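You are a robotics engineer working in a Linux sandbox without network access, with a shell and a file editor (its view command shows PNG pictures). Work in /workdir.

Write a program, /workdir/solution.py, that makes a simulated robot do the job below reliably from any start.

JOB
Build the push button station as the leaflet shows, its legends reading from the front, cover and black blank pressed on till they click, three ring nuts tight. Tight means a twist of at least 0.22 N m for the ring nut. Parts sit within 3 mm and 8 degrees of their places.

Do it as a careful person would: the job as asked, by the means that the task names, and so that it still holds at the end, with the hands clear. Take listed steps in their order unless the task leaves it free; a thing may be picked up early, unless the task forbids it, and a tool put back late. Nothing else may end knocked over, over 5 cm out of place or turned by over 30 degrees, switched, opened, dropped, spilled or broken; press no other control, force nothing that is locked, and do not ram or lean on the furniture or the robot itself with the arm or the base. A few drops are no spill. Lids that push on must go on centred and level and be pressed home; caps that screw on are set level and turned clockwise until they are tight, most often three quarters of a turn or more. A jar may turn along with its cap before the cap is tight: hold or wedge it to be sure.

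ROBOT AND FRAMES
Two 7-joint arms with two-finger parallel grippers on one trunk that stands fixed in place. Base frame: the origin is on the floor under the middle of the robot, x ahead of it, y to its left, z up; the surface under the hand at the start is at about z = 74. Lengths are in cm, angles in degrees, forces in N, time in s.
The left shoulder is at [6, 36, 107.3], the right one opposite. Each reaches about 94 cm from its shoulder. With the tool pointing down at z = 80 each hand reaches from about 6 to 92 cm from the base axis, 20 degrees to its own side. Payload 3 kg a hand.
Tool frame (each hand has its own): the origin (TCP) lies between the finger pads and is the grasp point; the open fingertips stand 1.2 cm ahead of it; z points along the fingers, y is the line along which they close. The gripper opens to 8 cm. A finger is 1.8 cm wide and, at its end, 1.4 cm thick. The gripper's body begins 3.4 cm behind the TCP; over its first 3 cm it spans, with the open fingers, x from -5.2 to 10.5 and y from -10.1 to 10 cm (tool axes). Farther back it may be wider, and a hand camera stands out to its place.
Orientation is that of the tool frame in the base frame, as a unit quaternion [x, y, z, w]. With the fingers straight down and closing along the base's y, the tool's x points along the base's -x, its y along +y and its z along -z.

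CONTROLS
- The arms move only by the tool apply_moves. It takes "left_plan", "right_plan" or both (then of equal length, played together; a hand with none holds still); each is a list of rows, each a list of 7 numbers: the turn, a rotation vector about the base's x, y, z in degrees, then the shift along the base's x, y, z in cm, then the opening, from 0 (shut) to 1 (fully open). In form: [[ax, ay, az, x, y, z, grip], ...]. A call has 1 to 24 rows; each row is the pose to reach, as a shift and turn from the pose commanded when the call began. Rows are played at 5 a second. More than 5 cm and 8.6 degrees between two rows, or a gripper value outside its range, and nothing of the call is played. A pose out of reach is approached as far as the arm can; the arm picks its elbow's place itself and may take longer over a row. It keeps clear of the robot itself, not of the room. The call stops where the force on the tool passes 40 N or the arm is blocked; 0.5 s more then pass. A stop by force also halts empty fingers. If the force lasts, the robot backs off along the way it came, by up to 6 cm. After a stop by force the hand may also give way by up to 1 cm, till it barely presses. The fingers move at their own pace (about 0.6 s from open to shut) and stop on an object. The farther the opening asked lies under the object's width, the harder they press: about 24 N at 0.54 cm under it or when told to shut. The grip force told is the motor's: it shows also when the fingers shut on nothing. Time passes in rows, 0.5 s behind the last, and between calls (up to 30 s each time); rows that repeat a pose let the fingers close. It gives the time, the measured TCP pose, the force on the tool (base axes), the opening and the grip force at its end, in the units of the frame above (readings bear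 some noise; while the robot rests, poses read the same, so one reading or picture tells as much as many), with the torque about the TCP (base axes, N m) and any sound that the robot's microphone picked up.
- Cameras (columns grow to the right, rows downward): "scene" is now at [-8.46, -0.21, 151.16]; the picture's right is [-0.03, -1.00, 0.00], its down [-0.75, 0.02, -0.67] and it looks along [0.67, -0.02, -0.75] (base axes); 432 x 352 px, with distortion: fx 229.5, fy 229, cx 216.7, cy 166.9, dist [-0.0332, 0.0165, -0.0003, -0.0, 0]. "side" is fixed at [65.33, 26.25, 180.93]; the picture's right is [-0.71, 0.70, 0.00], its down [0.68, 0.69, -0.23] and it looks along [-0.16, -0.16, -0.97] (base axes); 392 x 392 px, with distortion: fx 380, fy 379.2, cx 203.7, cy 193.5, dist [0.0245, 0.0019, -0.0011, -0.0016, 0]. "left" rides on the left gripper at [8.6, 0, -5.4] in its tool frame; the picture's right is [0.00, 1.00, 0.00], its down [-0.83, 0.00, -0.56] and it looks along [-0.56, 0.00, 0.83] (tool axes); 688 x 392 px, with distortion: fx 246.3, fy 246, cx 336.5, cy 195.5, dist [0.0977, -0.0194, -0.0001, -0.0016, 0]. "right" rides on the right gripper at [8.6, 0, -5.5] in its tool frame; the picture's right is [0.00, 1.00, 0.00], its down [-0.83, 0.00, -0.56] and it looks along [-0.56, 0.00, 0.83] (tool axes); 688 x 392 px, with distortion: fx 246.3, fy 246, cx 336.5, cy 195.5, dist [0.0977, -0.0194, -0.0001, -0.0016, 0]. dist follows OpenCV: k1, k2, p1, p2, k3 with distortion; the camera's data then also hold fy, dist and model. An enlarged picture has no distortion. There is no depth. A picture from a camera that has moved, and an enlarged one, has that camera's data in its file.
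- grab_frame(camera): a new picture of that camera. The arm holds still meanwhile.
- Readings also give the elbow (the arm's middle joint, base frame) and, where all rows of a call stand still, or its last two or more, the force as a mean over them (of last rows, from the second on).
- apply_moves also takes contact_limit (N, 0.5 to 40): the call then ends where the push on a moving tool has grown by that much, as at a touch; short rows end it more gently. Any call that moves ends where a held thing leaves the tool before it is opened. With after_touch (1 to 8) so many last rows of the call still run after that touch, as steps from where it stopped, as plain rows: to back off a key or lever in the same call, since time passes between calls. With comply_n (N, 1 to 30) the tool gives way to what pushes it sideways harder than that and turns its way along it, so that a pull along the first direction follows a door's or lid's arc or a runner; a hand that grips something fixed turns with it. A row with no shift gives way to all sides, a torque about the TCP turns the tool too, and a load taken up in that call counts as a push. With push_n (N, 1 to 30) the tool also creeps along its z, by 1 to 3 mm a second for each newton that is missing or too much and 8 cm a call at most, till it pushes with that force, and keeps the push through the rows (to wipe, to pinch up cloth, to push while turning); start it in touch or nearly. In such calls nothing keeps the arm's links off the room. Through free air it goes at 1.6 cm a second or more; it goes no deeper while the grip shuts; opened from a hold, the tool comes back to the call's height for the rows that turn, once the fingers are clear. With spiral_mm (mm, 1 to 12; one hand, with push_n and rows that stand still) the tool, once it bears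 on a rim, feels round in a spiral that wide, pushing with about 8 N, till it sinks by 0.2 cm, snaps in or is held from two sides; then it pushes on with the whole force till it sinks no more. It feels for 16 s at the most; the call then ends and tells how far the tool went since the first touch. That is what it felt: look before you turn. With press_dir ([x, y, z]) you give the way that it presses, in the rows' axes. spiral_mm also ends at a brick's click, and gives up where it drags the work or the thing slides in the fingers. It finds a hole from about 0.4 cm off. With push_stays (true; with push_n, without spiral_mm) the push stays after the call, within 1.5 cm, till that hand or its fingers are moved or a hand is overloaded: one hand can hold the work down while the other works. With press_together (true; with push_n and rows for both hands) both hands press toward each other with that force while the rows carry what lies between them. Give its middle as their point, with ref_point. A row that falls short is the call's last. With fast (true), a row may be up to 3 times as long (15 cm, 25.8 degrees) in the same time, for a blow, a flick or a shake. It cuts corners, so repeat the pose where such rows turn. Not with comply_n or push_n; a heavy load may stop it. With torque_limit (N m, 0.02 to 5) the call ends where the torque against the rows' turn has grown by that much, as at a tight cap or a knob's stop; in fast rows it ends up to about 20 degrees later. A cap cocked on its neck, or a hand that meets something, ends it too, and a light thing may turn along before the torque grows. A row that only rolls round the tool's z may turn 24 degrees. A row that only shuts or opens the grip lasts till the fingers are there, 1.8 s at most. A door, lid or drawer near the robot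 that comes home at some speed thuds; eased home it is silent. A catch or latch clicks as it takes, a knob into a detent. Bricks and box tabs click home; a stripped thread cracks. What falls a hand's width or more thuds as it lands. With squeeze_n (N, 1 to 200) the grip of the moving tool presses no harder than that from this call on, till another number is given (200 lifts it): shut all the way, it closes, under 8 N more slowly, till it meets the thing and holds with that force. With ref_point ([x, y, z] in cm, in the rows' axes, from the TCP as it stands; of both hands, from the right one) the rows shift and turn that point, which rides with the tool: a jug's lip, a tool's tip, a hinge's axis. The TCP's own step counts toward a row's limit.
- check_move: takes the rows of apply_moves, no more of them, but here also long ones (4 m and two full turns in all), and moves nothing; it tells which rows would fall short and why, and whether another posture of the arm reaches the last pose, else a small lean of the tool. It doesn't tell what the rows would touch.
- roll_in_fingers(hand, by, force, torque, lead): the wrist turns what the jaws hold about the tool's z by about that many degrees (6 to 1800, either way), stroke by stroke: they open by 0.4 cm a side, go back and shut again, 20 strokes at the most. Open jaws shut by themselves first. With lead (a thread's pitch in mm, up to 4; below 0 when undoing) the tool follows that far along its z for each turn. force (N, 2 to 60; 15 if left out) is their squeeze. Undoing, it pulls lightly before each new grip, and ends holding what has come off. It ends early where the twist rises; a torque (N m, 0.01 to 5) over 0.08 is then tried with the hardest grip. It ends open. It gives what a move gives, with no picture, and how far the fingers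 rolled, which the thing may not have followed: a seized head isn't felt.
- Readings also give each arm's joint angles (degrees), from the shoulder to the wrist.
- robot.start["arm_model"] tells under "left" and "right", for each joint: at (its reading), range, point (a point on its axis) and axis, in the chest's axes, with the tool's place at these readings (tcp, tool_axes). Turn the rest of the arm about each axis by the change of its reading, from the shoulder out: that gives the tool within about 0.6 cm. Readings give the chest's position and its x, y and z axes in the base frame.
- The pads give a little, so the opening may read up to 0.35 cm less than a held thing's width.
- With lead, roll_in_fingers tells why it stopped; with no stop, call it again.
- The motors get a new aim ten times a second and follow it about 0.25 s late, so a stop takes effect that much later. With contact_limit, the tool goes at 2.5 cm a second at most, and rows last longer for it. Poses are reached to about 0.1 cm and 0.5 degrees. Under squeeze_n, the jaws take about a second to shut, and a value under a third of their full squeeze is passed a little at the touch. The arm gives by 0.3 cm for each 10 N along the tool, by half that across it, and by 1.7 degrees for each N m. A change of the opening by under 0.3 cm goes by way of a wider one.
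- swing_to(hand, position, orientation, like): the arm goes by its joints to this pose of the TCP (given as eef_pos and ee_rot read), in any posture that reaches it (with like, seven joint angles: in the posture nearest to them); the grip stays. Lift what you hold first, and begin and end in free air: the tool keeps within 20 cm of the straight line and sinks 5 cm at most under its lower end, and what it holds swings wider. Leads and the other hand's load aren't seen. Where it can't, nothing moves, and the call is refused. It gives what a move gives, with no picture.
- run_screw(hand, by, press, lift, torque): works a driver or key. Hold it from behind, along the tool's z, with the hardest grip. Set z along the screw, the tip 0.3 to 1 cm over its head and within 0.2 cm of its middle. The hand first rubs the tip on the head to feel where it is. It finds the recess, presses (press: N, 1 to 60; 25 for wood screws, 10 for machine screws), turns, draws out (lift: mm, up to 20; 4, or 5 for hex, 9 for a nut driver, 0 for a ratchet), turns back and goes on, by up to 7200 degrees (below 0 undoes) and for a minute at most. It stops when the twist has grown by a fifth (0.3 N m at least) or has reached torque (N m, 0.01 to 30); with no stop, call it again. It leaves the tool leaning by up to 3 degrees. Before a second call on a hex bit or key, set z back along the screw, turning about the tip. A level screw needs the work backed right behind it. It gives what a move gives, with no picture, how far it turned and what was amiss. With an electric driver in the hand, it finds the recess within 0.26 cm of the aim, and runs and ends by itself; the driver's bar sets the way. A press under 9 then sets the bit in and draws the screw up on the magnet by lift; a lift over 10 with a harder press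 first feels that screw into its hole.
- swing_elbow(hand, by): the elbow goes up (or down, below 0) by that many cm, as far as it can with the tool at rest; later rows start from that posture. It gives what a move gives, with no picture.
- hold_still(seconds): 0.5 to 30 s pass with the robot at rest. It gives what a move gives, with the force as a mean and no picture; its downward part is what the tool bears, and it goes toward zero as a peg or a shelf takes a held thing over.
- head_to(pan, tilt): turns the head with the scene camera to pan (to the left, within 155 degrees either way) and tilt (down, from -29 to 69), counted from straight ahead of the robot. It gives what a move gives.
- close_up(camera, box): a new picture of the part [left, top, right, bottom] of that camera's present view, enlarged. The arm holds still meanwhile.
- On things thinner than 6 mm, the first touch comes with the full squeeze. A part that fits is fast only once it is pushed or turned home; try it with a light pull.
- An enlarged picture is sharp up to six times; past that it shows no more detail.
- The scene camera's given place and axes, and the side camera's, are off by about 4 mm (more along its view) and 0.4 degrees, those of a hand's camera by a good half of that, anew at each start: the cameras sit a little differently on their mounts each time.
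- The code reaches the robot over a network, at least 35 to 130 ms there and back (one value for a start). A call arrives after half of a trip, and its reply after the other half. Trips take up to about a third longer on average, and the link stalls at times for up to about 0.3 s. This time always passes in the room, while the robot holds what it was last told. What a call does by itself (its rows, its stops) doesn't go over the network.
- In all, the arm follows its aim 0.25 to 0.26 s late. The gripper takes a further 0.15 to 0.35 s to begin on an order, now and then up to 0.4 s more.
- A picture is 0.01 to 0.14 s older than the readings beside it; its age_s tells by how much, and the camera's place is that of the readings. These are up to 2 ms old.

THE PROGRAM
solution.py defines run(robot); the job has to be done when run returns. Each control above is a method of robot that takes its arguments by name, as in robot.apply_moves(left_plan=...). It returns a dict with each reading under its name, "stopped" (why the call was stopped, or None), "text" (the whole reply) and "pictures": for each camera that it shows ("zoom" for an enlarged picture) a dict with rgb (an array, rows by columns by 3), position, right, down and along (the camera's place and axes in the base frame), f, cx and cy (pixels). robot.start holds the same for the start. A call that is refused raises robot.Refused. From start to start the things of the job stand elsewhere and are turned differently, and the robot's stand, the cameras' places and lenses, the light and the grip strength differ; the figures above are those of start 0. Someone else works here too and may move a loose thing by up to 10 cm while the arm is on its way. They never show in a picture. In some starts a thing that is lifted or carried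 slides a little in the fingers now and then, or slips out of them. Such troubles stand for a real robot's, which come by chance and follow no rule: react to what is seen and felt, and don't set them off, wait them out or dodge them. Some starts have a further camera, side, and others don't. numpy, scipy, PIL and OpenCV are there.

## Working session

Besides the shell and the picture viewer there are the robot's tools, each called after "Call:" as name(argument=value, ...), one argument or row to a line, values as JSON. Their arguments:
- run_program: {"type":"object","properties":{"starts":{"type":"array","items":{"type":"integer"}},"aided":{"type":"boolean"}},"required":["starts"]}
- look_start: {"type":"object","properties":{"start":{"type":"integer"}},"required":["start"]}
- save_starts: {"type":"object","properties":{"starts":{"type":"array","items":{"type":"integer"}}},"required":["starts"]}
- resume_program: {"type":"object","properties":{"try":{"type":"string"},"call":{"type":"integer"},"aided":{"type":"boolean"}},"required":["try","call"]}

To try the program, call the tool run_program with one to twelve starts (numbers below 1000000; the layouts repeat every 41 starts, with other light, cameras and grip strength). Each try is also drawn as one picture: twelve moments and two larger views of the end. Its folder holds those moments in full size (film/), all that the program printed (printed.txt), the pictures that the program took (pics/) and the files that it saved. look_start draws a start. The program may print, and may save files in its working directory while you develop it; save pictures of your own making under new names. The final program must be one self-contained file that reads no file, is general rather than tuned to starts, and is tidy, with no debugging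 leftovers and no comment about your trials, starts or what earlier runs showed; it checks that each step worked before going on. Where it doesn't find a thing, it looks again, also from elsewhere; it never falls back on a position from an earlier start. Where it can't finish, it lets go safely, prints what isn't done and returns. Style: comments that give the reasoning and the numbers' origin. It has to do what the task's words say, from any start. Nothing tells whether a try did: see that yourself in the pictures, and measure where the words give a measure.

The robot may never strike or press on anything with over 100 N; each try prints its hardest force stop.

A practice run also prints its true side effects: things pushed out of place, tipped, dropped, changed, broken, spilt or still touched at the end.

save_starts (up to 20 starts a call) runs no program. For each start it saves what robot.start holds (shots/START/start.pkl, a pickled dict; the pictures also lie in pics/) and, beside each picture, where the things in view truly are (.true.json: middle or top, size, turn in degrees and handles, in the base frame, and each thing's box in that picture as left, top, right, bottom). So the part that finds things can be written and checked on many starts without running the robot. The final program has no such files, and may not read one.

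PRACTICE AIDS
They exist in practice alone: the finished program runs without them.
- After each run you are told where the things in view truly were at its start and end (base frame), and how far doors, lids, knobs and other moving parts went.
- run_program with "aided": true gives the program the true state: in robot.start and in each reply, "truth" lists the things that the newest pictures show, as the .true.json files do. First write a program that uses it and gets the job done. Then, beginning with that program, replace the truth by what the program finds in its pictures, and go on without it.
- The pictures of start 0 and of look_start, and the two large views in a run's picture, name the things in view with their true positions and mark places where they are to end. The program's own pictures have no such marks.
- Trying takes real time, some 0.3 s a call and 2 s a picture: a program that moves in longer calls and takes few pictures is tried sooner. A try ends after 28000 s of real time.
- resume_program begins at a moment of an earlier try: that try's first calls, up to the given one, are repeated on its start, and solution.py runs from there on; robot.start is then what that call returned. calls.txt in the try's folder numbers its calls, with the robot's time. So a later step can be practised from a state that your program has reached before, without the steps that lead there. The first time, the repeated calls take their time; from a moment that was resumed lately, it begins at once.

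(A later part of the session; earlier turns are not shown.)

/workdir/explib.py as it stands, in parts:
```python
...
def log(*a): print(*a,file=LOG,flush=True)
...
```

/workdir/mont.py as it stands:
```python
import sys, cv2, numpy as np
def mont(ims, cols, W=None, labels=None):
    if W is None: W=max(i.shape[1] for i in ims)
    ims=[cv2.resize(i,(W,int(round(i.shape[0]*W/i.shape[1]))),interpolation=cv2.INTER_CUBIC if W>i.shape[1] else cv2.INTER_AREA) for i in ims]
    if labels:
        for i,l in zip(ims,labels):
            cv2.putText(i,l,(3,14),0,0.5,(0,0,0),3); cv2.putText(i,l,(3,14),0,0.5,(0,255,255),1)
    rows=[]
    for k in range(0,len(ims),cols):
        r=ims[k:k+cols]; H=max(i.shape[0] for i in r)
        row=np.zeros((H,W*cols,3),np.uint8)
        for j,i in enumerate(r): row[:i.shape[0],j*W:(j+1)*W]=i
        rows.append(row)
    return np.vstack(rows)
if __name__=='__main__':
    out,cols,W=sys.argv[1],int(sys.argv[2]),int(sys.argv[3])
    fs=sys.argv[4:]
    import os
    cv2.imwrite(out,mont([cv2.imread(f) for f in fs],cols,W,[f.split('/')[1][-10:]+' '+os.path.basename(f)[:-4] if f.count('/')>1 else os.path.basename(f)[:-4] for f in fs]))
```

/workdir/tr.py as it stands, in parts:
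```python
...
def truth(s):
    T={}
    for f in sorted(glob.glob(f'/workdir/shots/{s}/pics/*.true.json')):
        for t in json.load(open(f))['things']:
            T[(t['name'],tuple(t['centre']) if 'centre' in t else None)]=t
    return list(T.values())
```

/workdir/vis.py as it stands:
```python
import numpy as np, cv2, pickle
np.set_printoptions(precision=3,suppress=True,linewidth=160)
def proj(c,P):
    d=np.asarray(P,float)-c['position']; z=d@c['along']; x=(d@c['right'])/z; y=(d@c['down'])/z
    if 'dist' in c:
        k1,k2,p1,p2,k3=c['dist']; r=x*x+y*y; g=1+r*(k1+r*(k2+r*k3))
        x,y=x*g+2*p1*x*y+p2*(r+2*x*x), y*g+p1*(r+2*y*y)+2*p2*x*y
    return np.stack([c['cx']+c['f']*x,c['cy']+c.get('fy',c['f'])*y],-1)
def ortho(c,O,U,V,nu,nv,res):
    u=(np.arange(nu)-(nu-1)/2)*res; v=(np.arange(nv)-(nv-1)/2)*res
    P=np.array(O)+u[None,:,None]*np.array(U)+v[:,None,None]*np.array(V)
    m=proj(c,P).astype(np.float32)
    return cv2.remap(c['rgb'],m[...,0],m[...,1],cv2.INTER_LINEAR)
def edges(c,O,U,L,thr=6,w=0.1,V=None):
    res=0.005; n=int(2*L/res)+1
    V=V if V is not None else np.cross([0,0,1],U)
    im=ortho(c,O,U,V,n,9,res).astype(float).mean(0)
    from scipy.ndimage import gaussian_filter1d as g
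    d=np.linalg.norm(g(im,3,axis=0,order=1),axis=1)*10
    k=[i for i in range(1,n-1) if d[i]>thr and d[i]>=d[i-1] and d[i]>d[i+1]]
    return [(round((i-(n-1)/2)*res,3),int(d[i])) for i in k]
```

View /workdir/tmp/m.png

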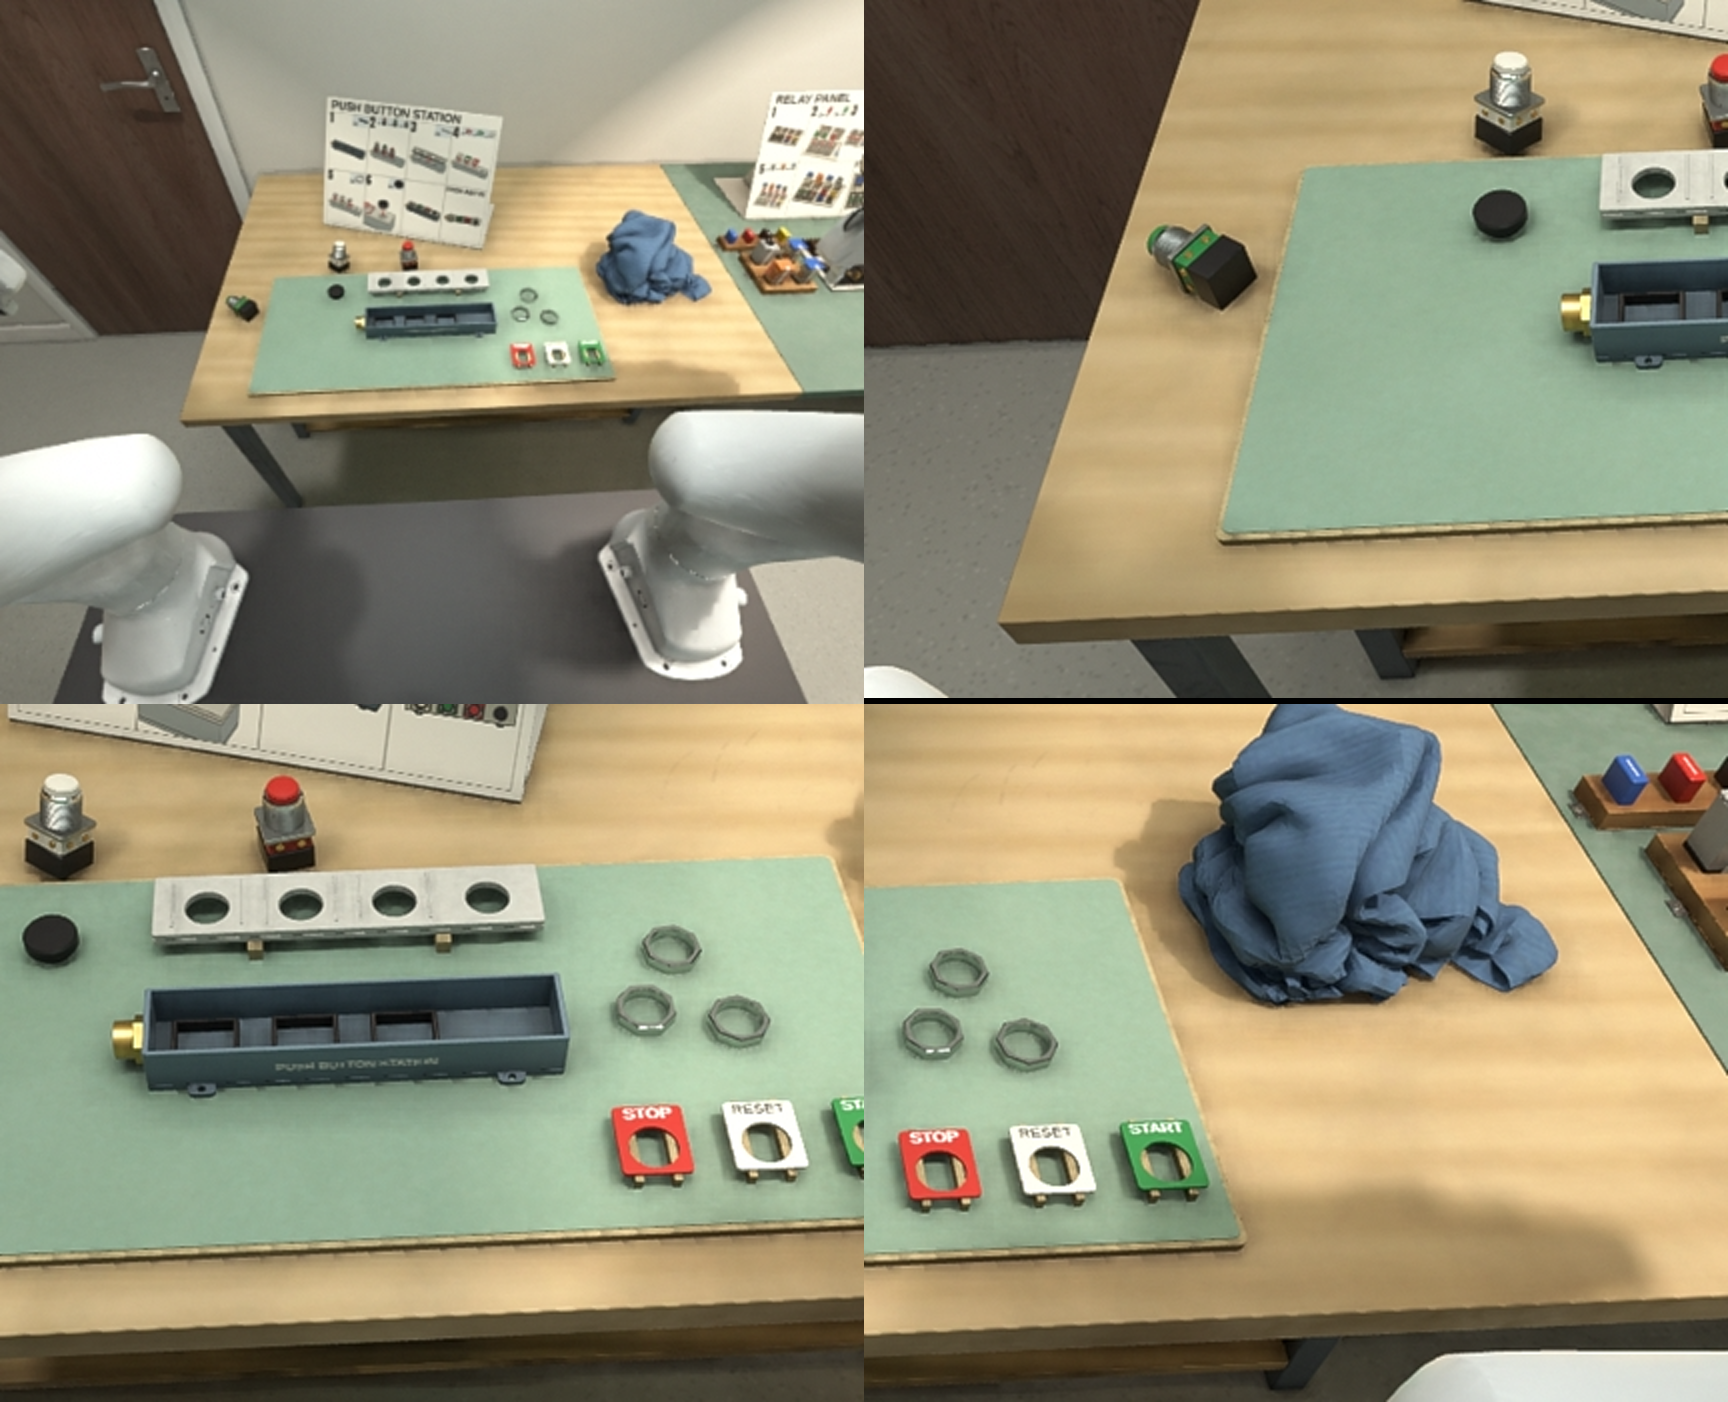

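View /workdir/tmp/m2.png

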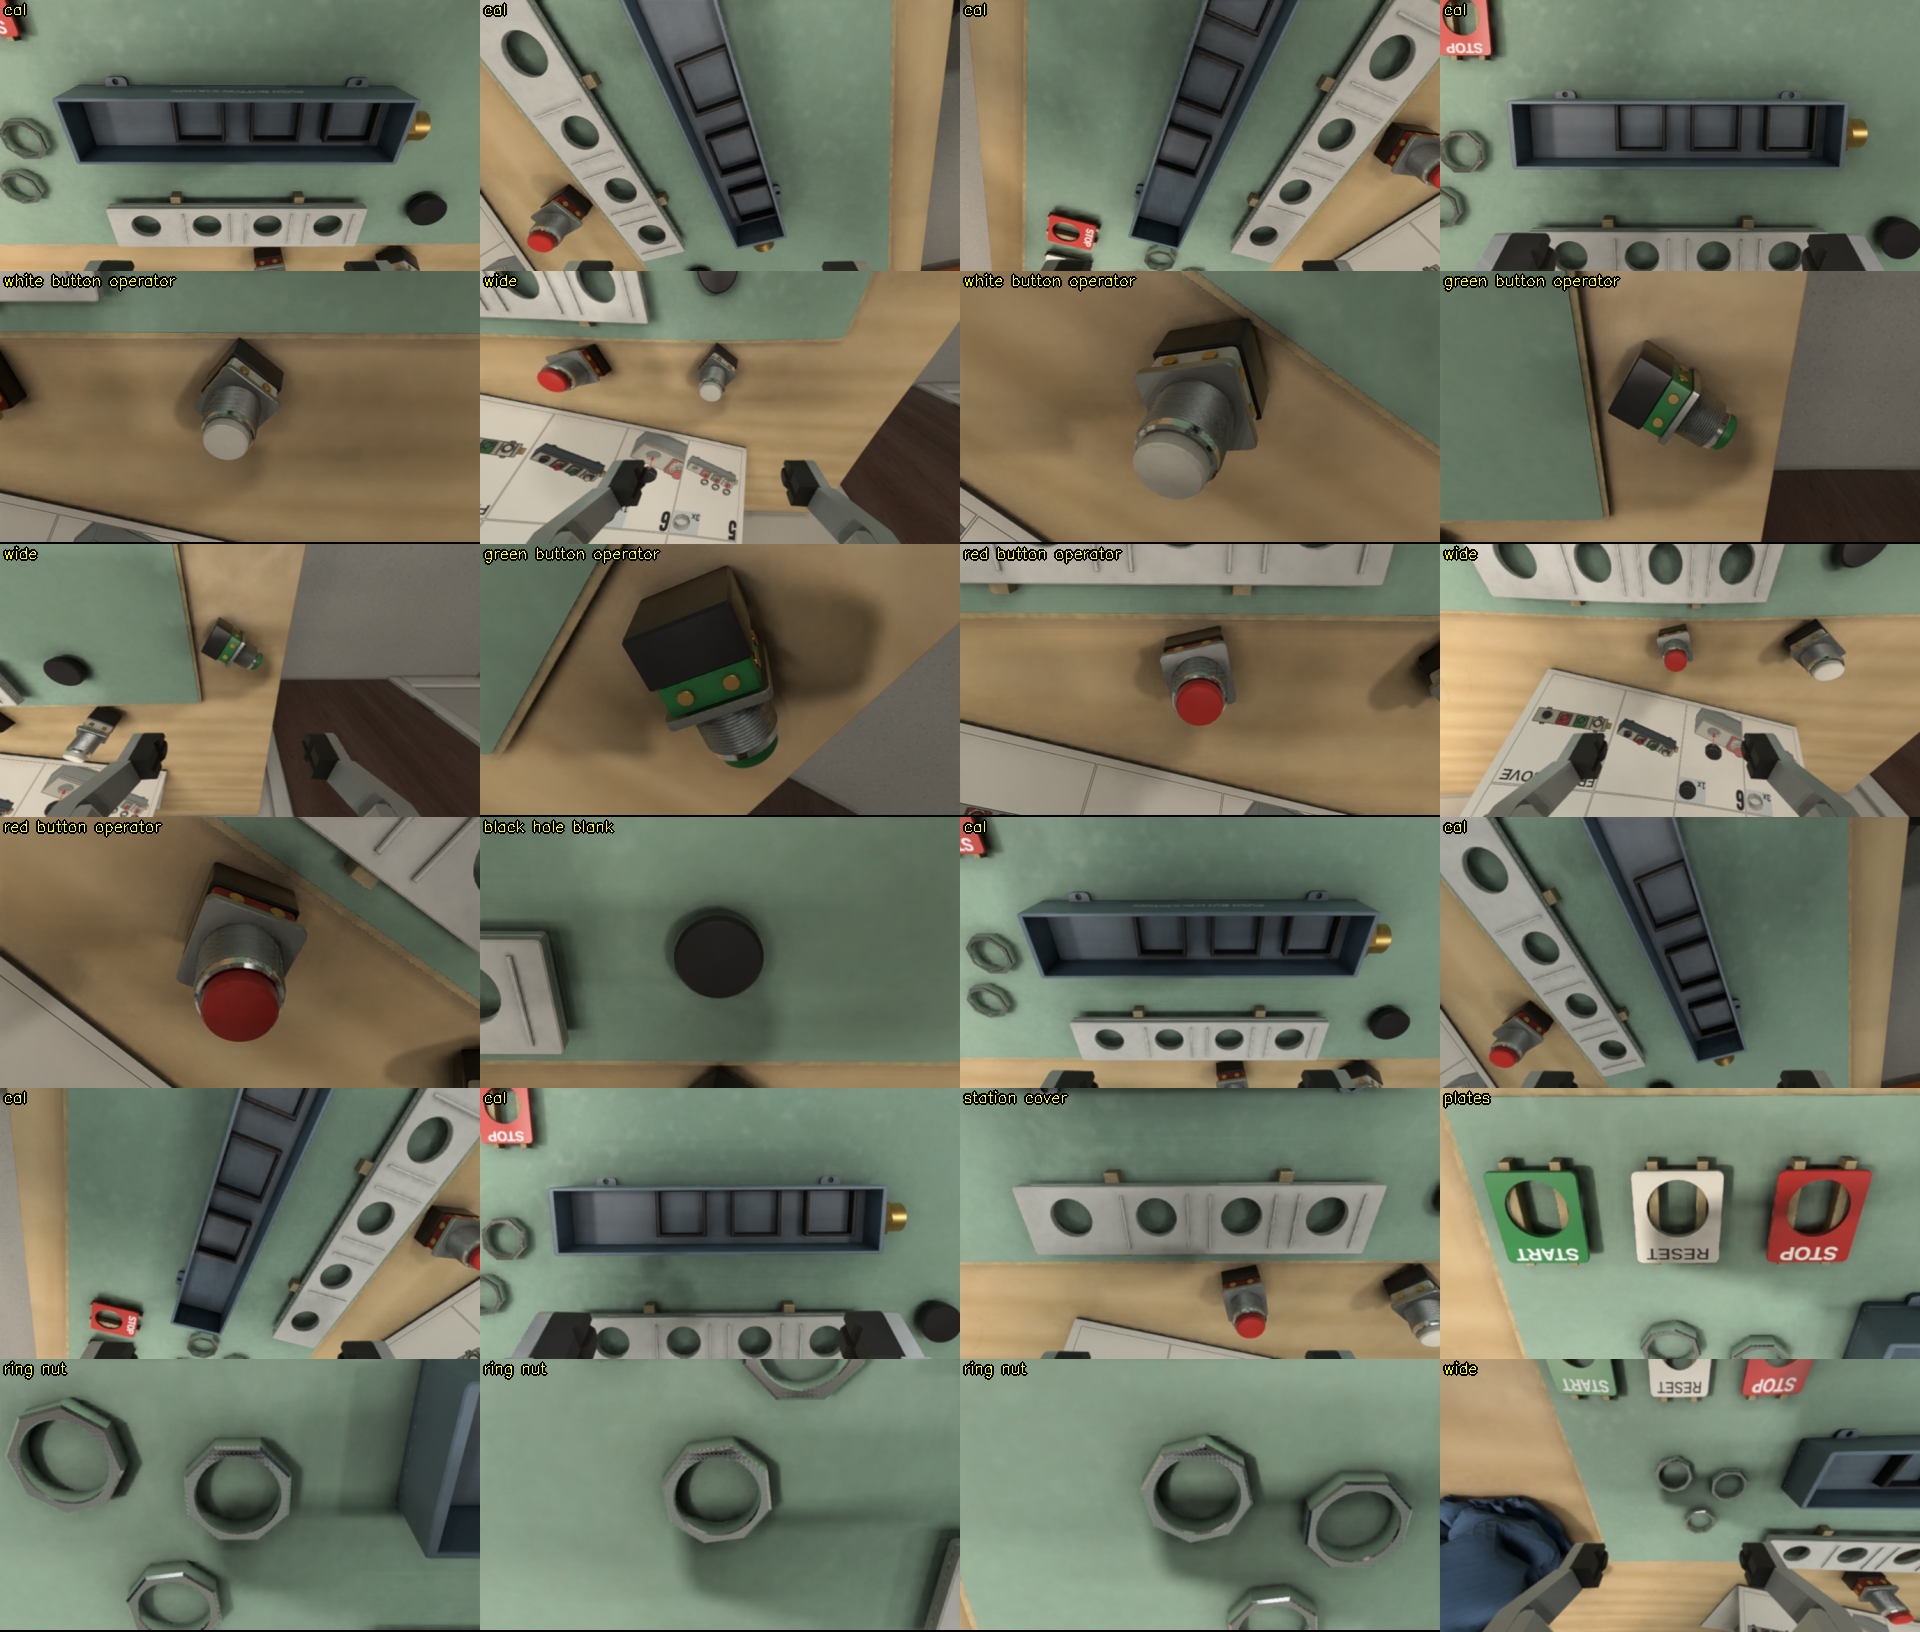

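```bash
cd /workdir; cat > tmp/d2.py <<'E'
import pickle,cv2,sys
sys.path.insert(0,'/workdir')
from mont import mont
ims=[];lab=[]
for r in ('006_start2','008_start2','009_start2','010_start2'):
    L=pickle.load(open(f'runs/{r}/log.pkl','rb'))
    for i,(t,c,rd,T) in enumerate(L):
        ims.append(c['rgb'][...,::-1].copy()); lab.append(f'{r[:3]}:{i} {t} f{c["f"]:.0f}')
print(len(ims))
cv2.imwrite('tmp/m.png',mont(ims,5,390,lab))
E
python3 tmp/d2.py
```

```text
45
```

View /workdir/tmp/m.png

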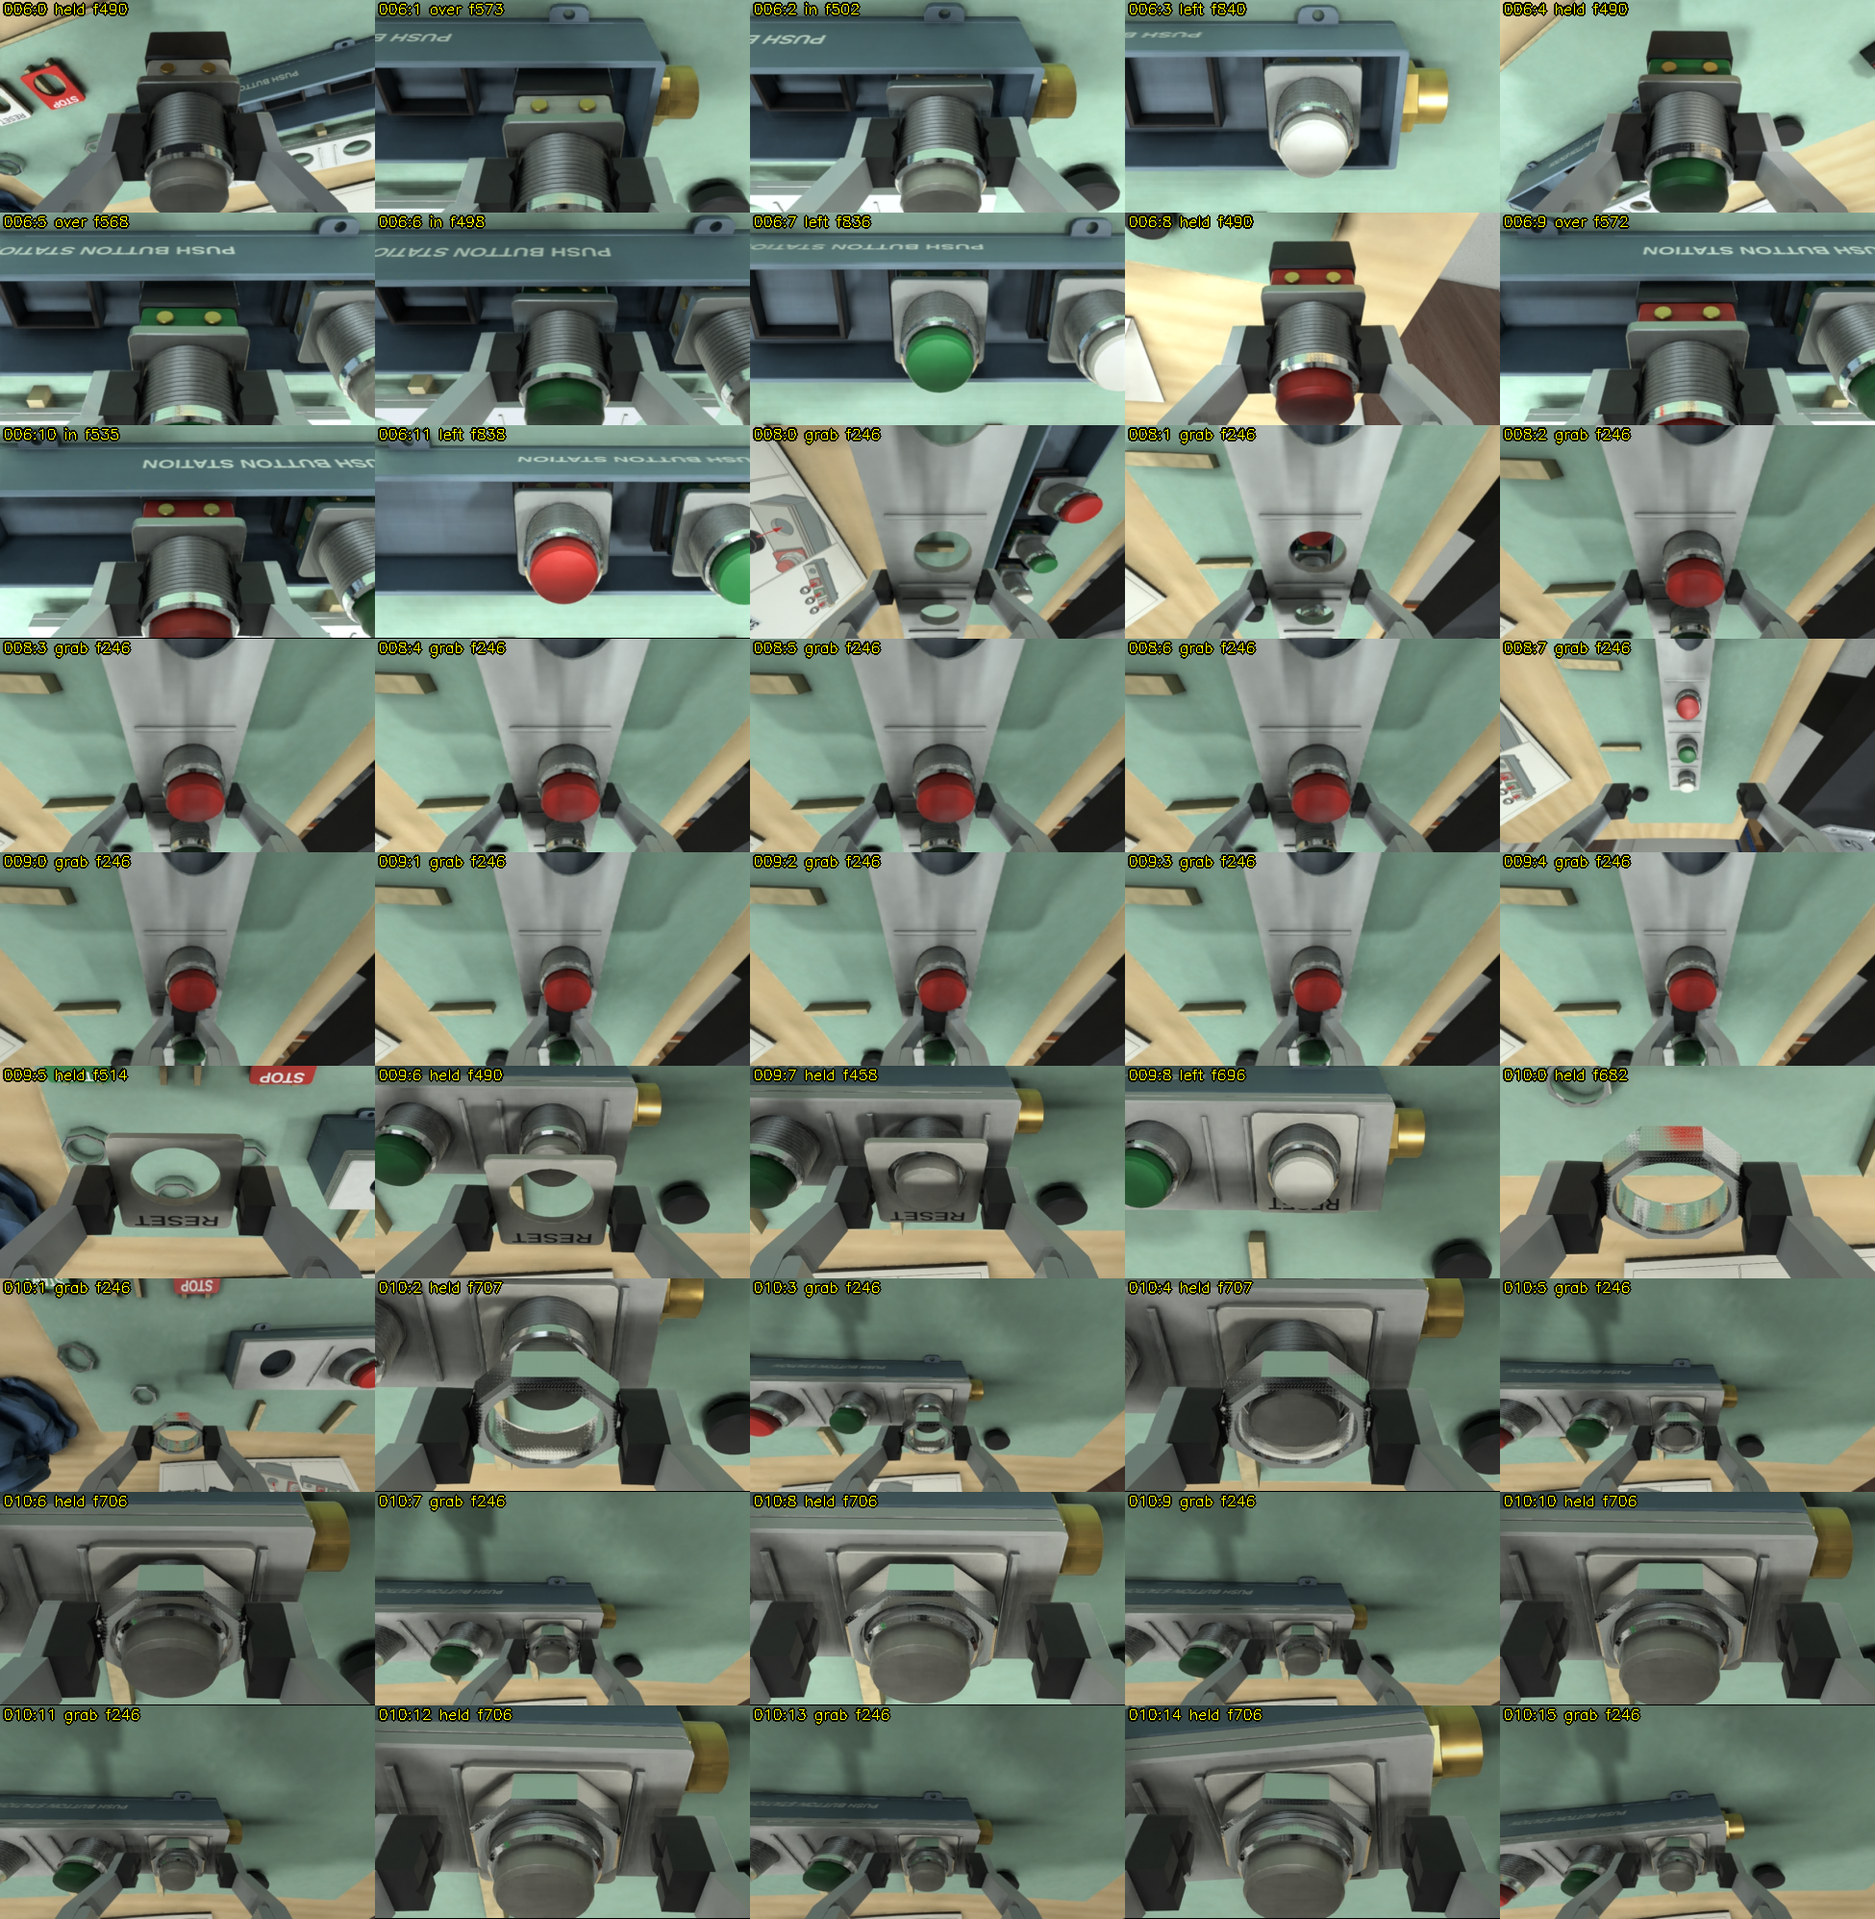

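```bash
cd /workdir; ls runs/010_start2 runs/010_start2/film | head -40; python3 - <<'E'
import pickle,cv2
from mont import mont
L=pickle.load(open('runs/012_start0/log.pkl','rb'))
ims=[L[12][1]['rgb'][...,::-1].copy()]
L=pickle.load(open('runs/010_start2/log.pkl','rb'))
ims.append(L[1][1]['rgb'][...,::-1].copy())
s=pickle.load(open('shots/0/start.pkl','rb'))
ims.append(s['pictures']['scene']['rgb'][60:260,60:380,::-1].copy())
import glob
f=sorted(glob.glob('runs/010_start2/film/*'))
ims.append(cv2.imread(f[5]))
cv2.imwrite('tmp/m.png',mont(ims,2,900))
print(s['arm_model']['left'])
E
```

```text
runs/010_start2:
calls.txt
film.png
log.pkl
log.txt
printed.txt
solution.pyls: cannot access 'runs/010_start2/film': No such file or directory
Traceback (most recent call last):
  File "<stdin>", line 11, in <module>
IndexError: list index out of range
```

View /workdir/tmp/m.png

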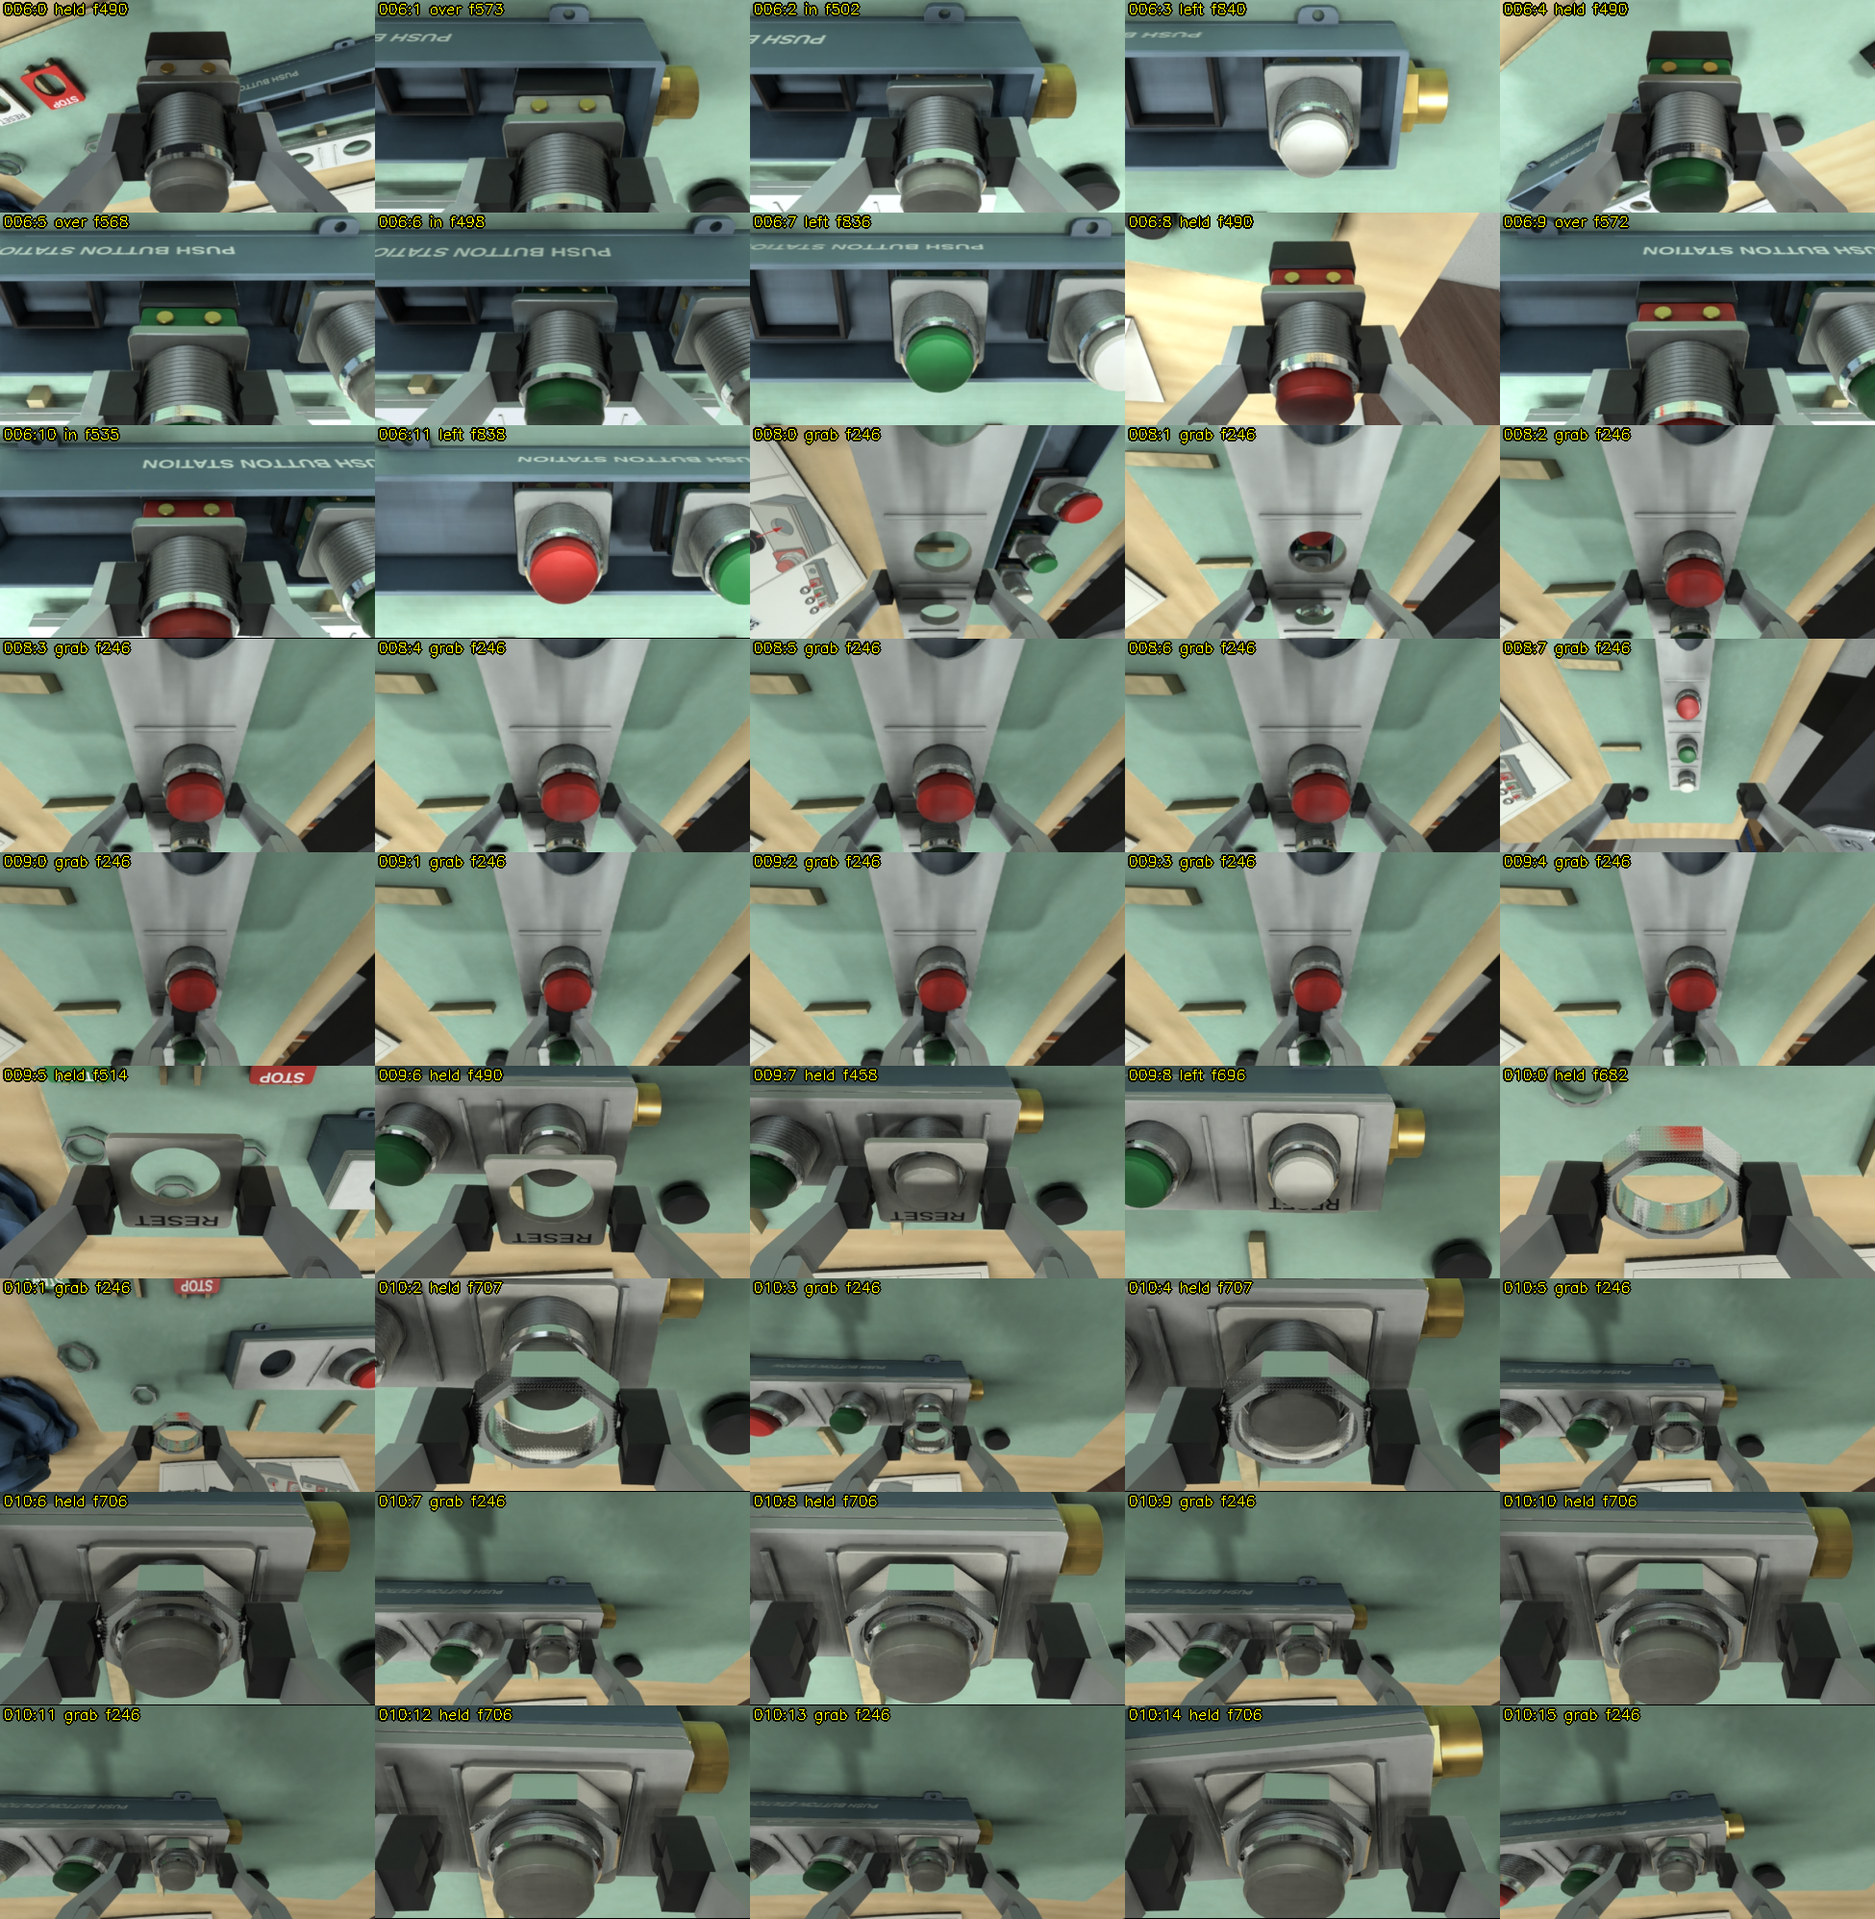

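```bash
cd /workdir; ls runs/012_start0; python3 - <<'E'
import pickle,cv2
from mont import mont
L=pickle.load(open('runs/012_start0/log.pkl','rb'))
ims=[L[12][1]['rgb'][...,::-1].copy()]
s=pickle.load(open('shots/0/start.pkl','rb'))
ims.append(s['pictures']['scene']['rgb'][60:240,60:380,::-1].copy())
cv2.imwrite('tmp/m.png',mont(ims,2,800))
print(s['arm_model']['left']); print(cv2.imread('runs/010_start2/film.png').shape)
E
```

```text
calls.txt
film
film.png
log.pkl
log.txt
pics
printed.txt
solution.py
{'at': [8.21, -0.69, 5.14, 129.58, 0.07, 51.11, 13.31], 'range': [[-164.0, 164.0], [-99.0, 99.0], [-164.0, 164.0], [6.0, 174.0], [-164.0, 164.0], [-33.0, 179.0], [-209.0, 119.0]], 'point': [[6.0, 36.0, 0.0], [6.0, 36.0, 0.0], [5.63, 36.05, 31.6], [13.65, 34.15, 31.7], [47.77, 26.07, 14.01], [47.77, 26.07, 14.01], [56.34, 24.04, 3.31]], 'axis': [[0.0, 0.0, -1.0], [0.1429, 0.9897, 0.0], [0.0119, -0.0017, -0.9999], [0.231, 0.973, 0.0011], [-0.7574, 0.1791, 0.6279], [0.2302, 0.9731, 0.0001], [0.0, -0.0001, 1.0]], 'slides': [False, False, False, False, False, False, False], 'tcp': [56.34, 24.04, -6.69], 'tool_axes': [[-1.0, 0.0, 0.0], [0.0, 1.0, 0.0001], [0.0, 0.0001, -1.0]]}
(1000, 1280, 3)
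```

View /workdir/tmp/m.png

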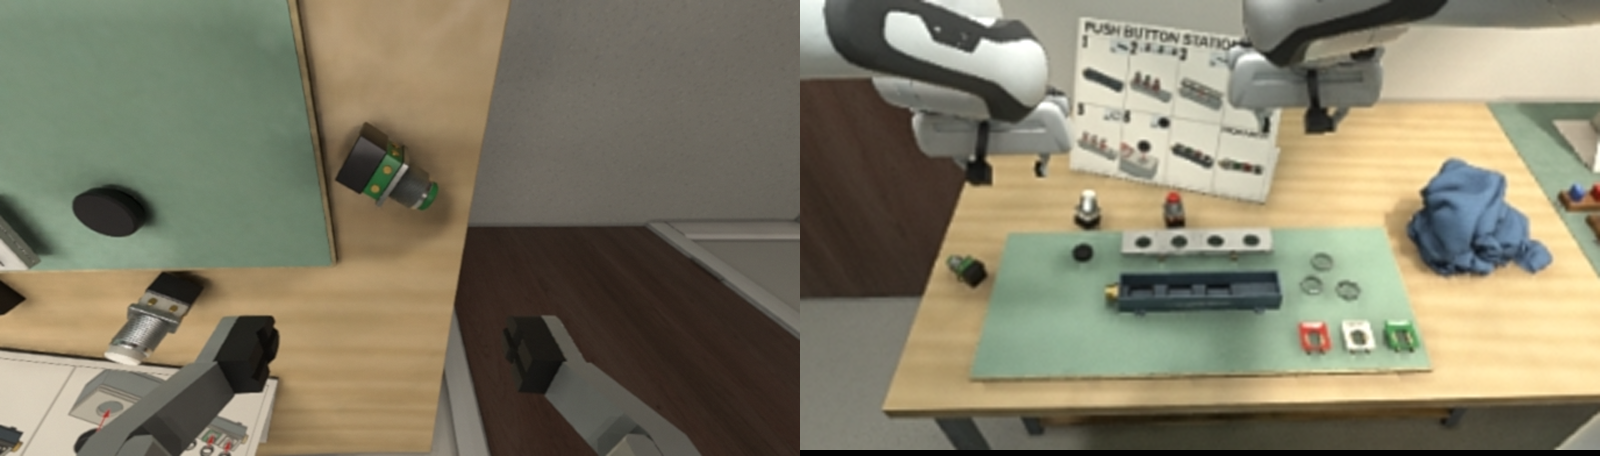

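View /workdir/runs/010_start2/film.png

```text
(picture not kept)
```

```bash
cd /workdir; cat > tmp/col.py <<'E'
import sys; sys.path.insert(0,'/workdir')
from vis import *; from tr import truth
def samp(c,P):
    m=proj(c,np.array(P,float)); H,W=c['rgb'].shape[:2]
    ok=(m[:,0]>1)&(m[:,0]<W-2)&(m[:,1]>1)&(m[:,1]<H-2)
    if ok.sum()<max(1,len(m)//3): return None
    m=np.round(m[ok]).astype(int); return np.median(c['rgb'][m[:,1],m[:,0]].astype(float),0)
def ch(v): l=np.log(v+6); return np.array([l[0]-l[1],l[2]-l[1],l.mean()])
rows={}
for s in range(20):
    S=pickle.load(open(f'shots/{s}/start.pkl','rb')); T={t['name']:t for t in truth(s)}
    b=np.array(T['station box']['centre'])+[0,-1,0]; b[2]=74.9
    for cam in ('scene','left','right'):
        c=S['pictures'][cam]
        bd=samp(c,[b+[x,y,0] for x in(-13,-11,-9,-7) for y in range(-12,33,3)]+[b+[x,y,0] for x in(-3,0,3,6) for y in (24,28,32)])
        if bd is None: continue
        rows.setdefault(cam+' board',[]).append(ch(bd))
        P={'wood':[b+[x,y,-.9] for x in(-17,19.5) for y in range(-30,33,3)],'cover':[b+[11.8+x,y,2.2] for x in(0,1.5) for y in(-6.5,0,6.5,-12.3)],
           'box':[b+[-2.8,y,z] for y in(-12,-10,10,12) for z in(1.5,2.5)],'blank':[np.array(T['black hole blank']['centre'])+[0,0,.8]]}
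        for n in('red','white','green'):
            p=np.array(T[n+' legend plate']['centre']); P[n]=[p+[x,y,.15] for x,y in((1,1.6),(1,-1.6),(.7,1.7),(.7,-1.7))]
        for n,p in P.items():
            v=samp(c,p)
            if v is not None: rows.setdefault(cam+' '+n,[]).append(ch(v)-ch(bd))
for k in sorted(rows,key=lambda k:k.split()[::-1]):
    a=np.array(rows[k]); print('%-12s'%k,len(a),np.median(a,0).round(2),np.percentile(a,5,0).round(2),np.percentile(a,95,0).round(2))
print([ (truth(s) and [(t['centre'][0],t['yaw']) for t in truth(s) if t['name']=='leaflet'][0]) for s in range(3)], list(S['pictures']))
E
python3 tmp/col.py
```

```text
left blank   9 [ 0.19  0.12 -0.97] [ 0.18  0.08 -1.14] [ 0.22  0.13 -0.88]
right blank  8 [ 0.21  0.13 -1.05] [ 0.18  0.09 -1.4 ] [ 0.23  0.14 -0.98]
scene blank  20 [ 0.15  0.08 -1.11] [ 0.02 -0.01 -1.35] [ 0.18  0.11 -0.93]
left board   9 [-0.21 -0.14  5.  ] [-0.26 -0.19  4.79] [-0.15 -0.07  5.09]
right board  8 [-0.19 -0.14  4.91] [-0.23 -0.19  4.78] [-0.15 -0.11  5.04]
scene board  20 [-0.17 -0.13  5.04] [-0.22 -0.17  4.87] [-0.11 -0.11  5.24]
left box     9 [-0.05  0.13 -0.69] [-0.06  0.08 -0.89] [-0.02  0.18 -0.66]
right box    8 [-0.03  0.13 -0.57] [-0.07  0.08 -0.75] [ 0.02  0.18 -0.39]
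scene box    20 [-0.08  0.15 -0.9 ] [-0.11  0.09 -1.02] [-0.02  0.17 -0.55]
left cover   9 [0.18 0.09 0.33] [0.16 0.05 0.05] [0.19 0.09 0.43]
right cover  8 [0.17 0.09 0.39] [0.13 0.04 0.28] [0.19 0.11 0.46]
scene cover  20 [0.17 0.08 0.22] [ 0.14 -0.01  0.08] [0.19 0.09 0.42]
right green  8 [-0.23 -0.18 -0.01] [-0.5  -0.35 -0.27] [-0.17 -0.15  0.06]
scene green  20 [-0.23 -0.24 -0.26] [-0.35 -0.29 -0.72] [ 0.04 -0.08  0.06]
right red    8 [ 0.85  0.1  -0.08] [ 0.72  0.08 -0.21] [1.01 0.12 0.17]
scene red    20 [ 0.69 -0.02 -0.3 ] [ 0.32 -0.07 -0.62] [1.01 0.03 0.  ]
right white  8 [0.2  0.1  0.58] [0.17 0.08 0.49] [0.21 0.11 0.63]
scene white  20 [0.15 0.06 0.33] [ 0.06 -0.03 -0.37] [0.19 0.09 0.54]
left wood    9 [ 0.31 -0.14  0.15] [ 0.29 -0.16  0.06] [ 0.34 -0.13  0.25]
right wood   8 [ 0.32 -0.14  0.17] [ 0.29 -0.17  0.12] [ 0.33 -0.13  0.27]
scene wood   20 [ 0.28 -0.13  0.08] [ 0.25 -0.15  0.01] [ 0.31 -0.1   0.18]Traceback (most recent call last):
  File "/workdir/tmp/col.py", line 27, in <module>
    print([ (truth(s) and [(t['centre'][0],t['yaw']) for t in truth(s) if t['name']=='leaflet'][0]) for s in range(3)], list(S['pictures']))
                          ~~~~~~~~~~~~~~~~~~~~~~~~~~~~~~~~~~~~~~~~~~~~~~~~~~~~~~~~~~~~~~~~~~~~~^^^
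IndexError: list index out of range
```

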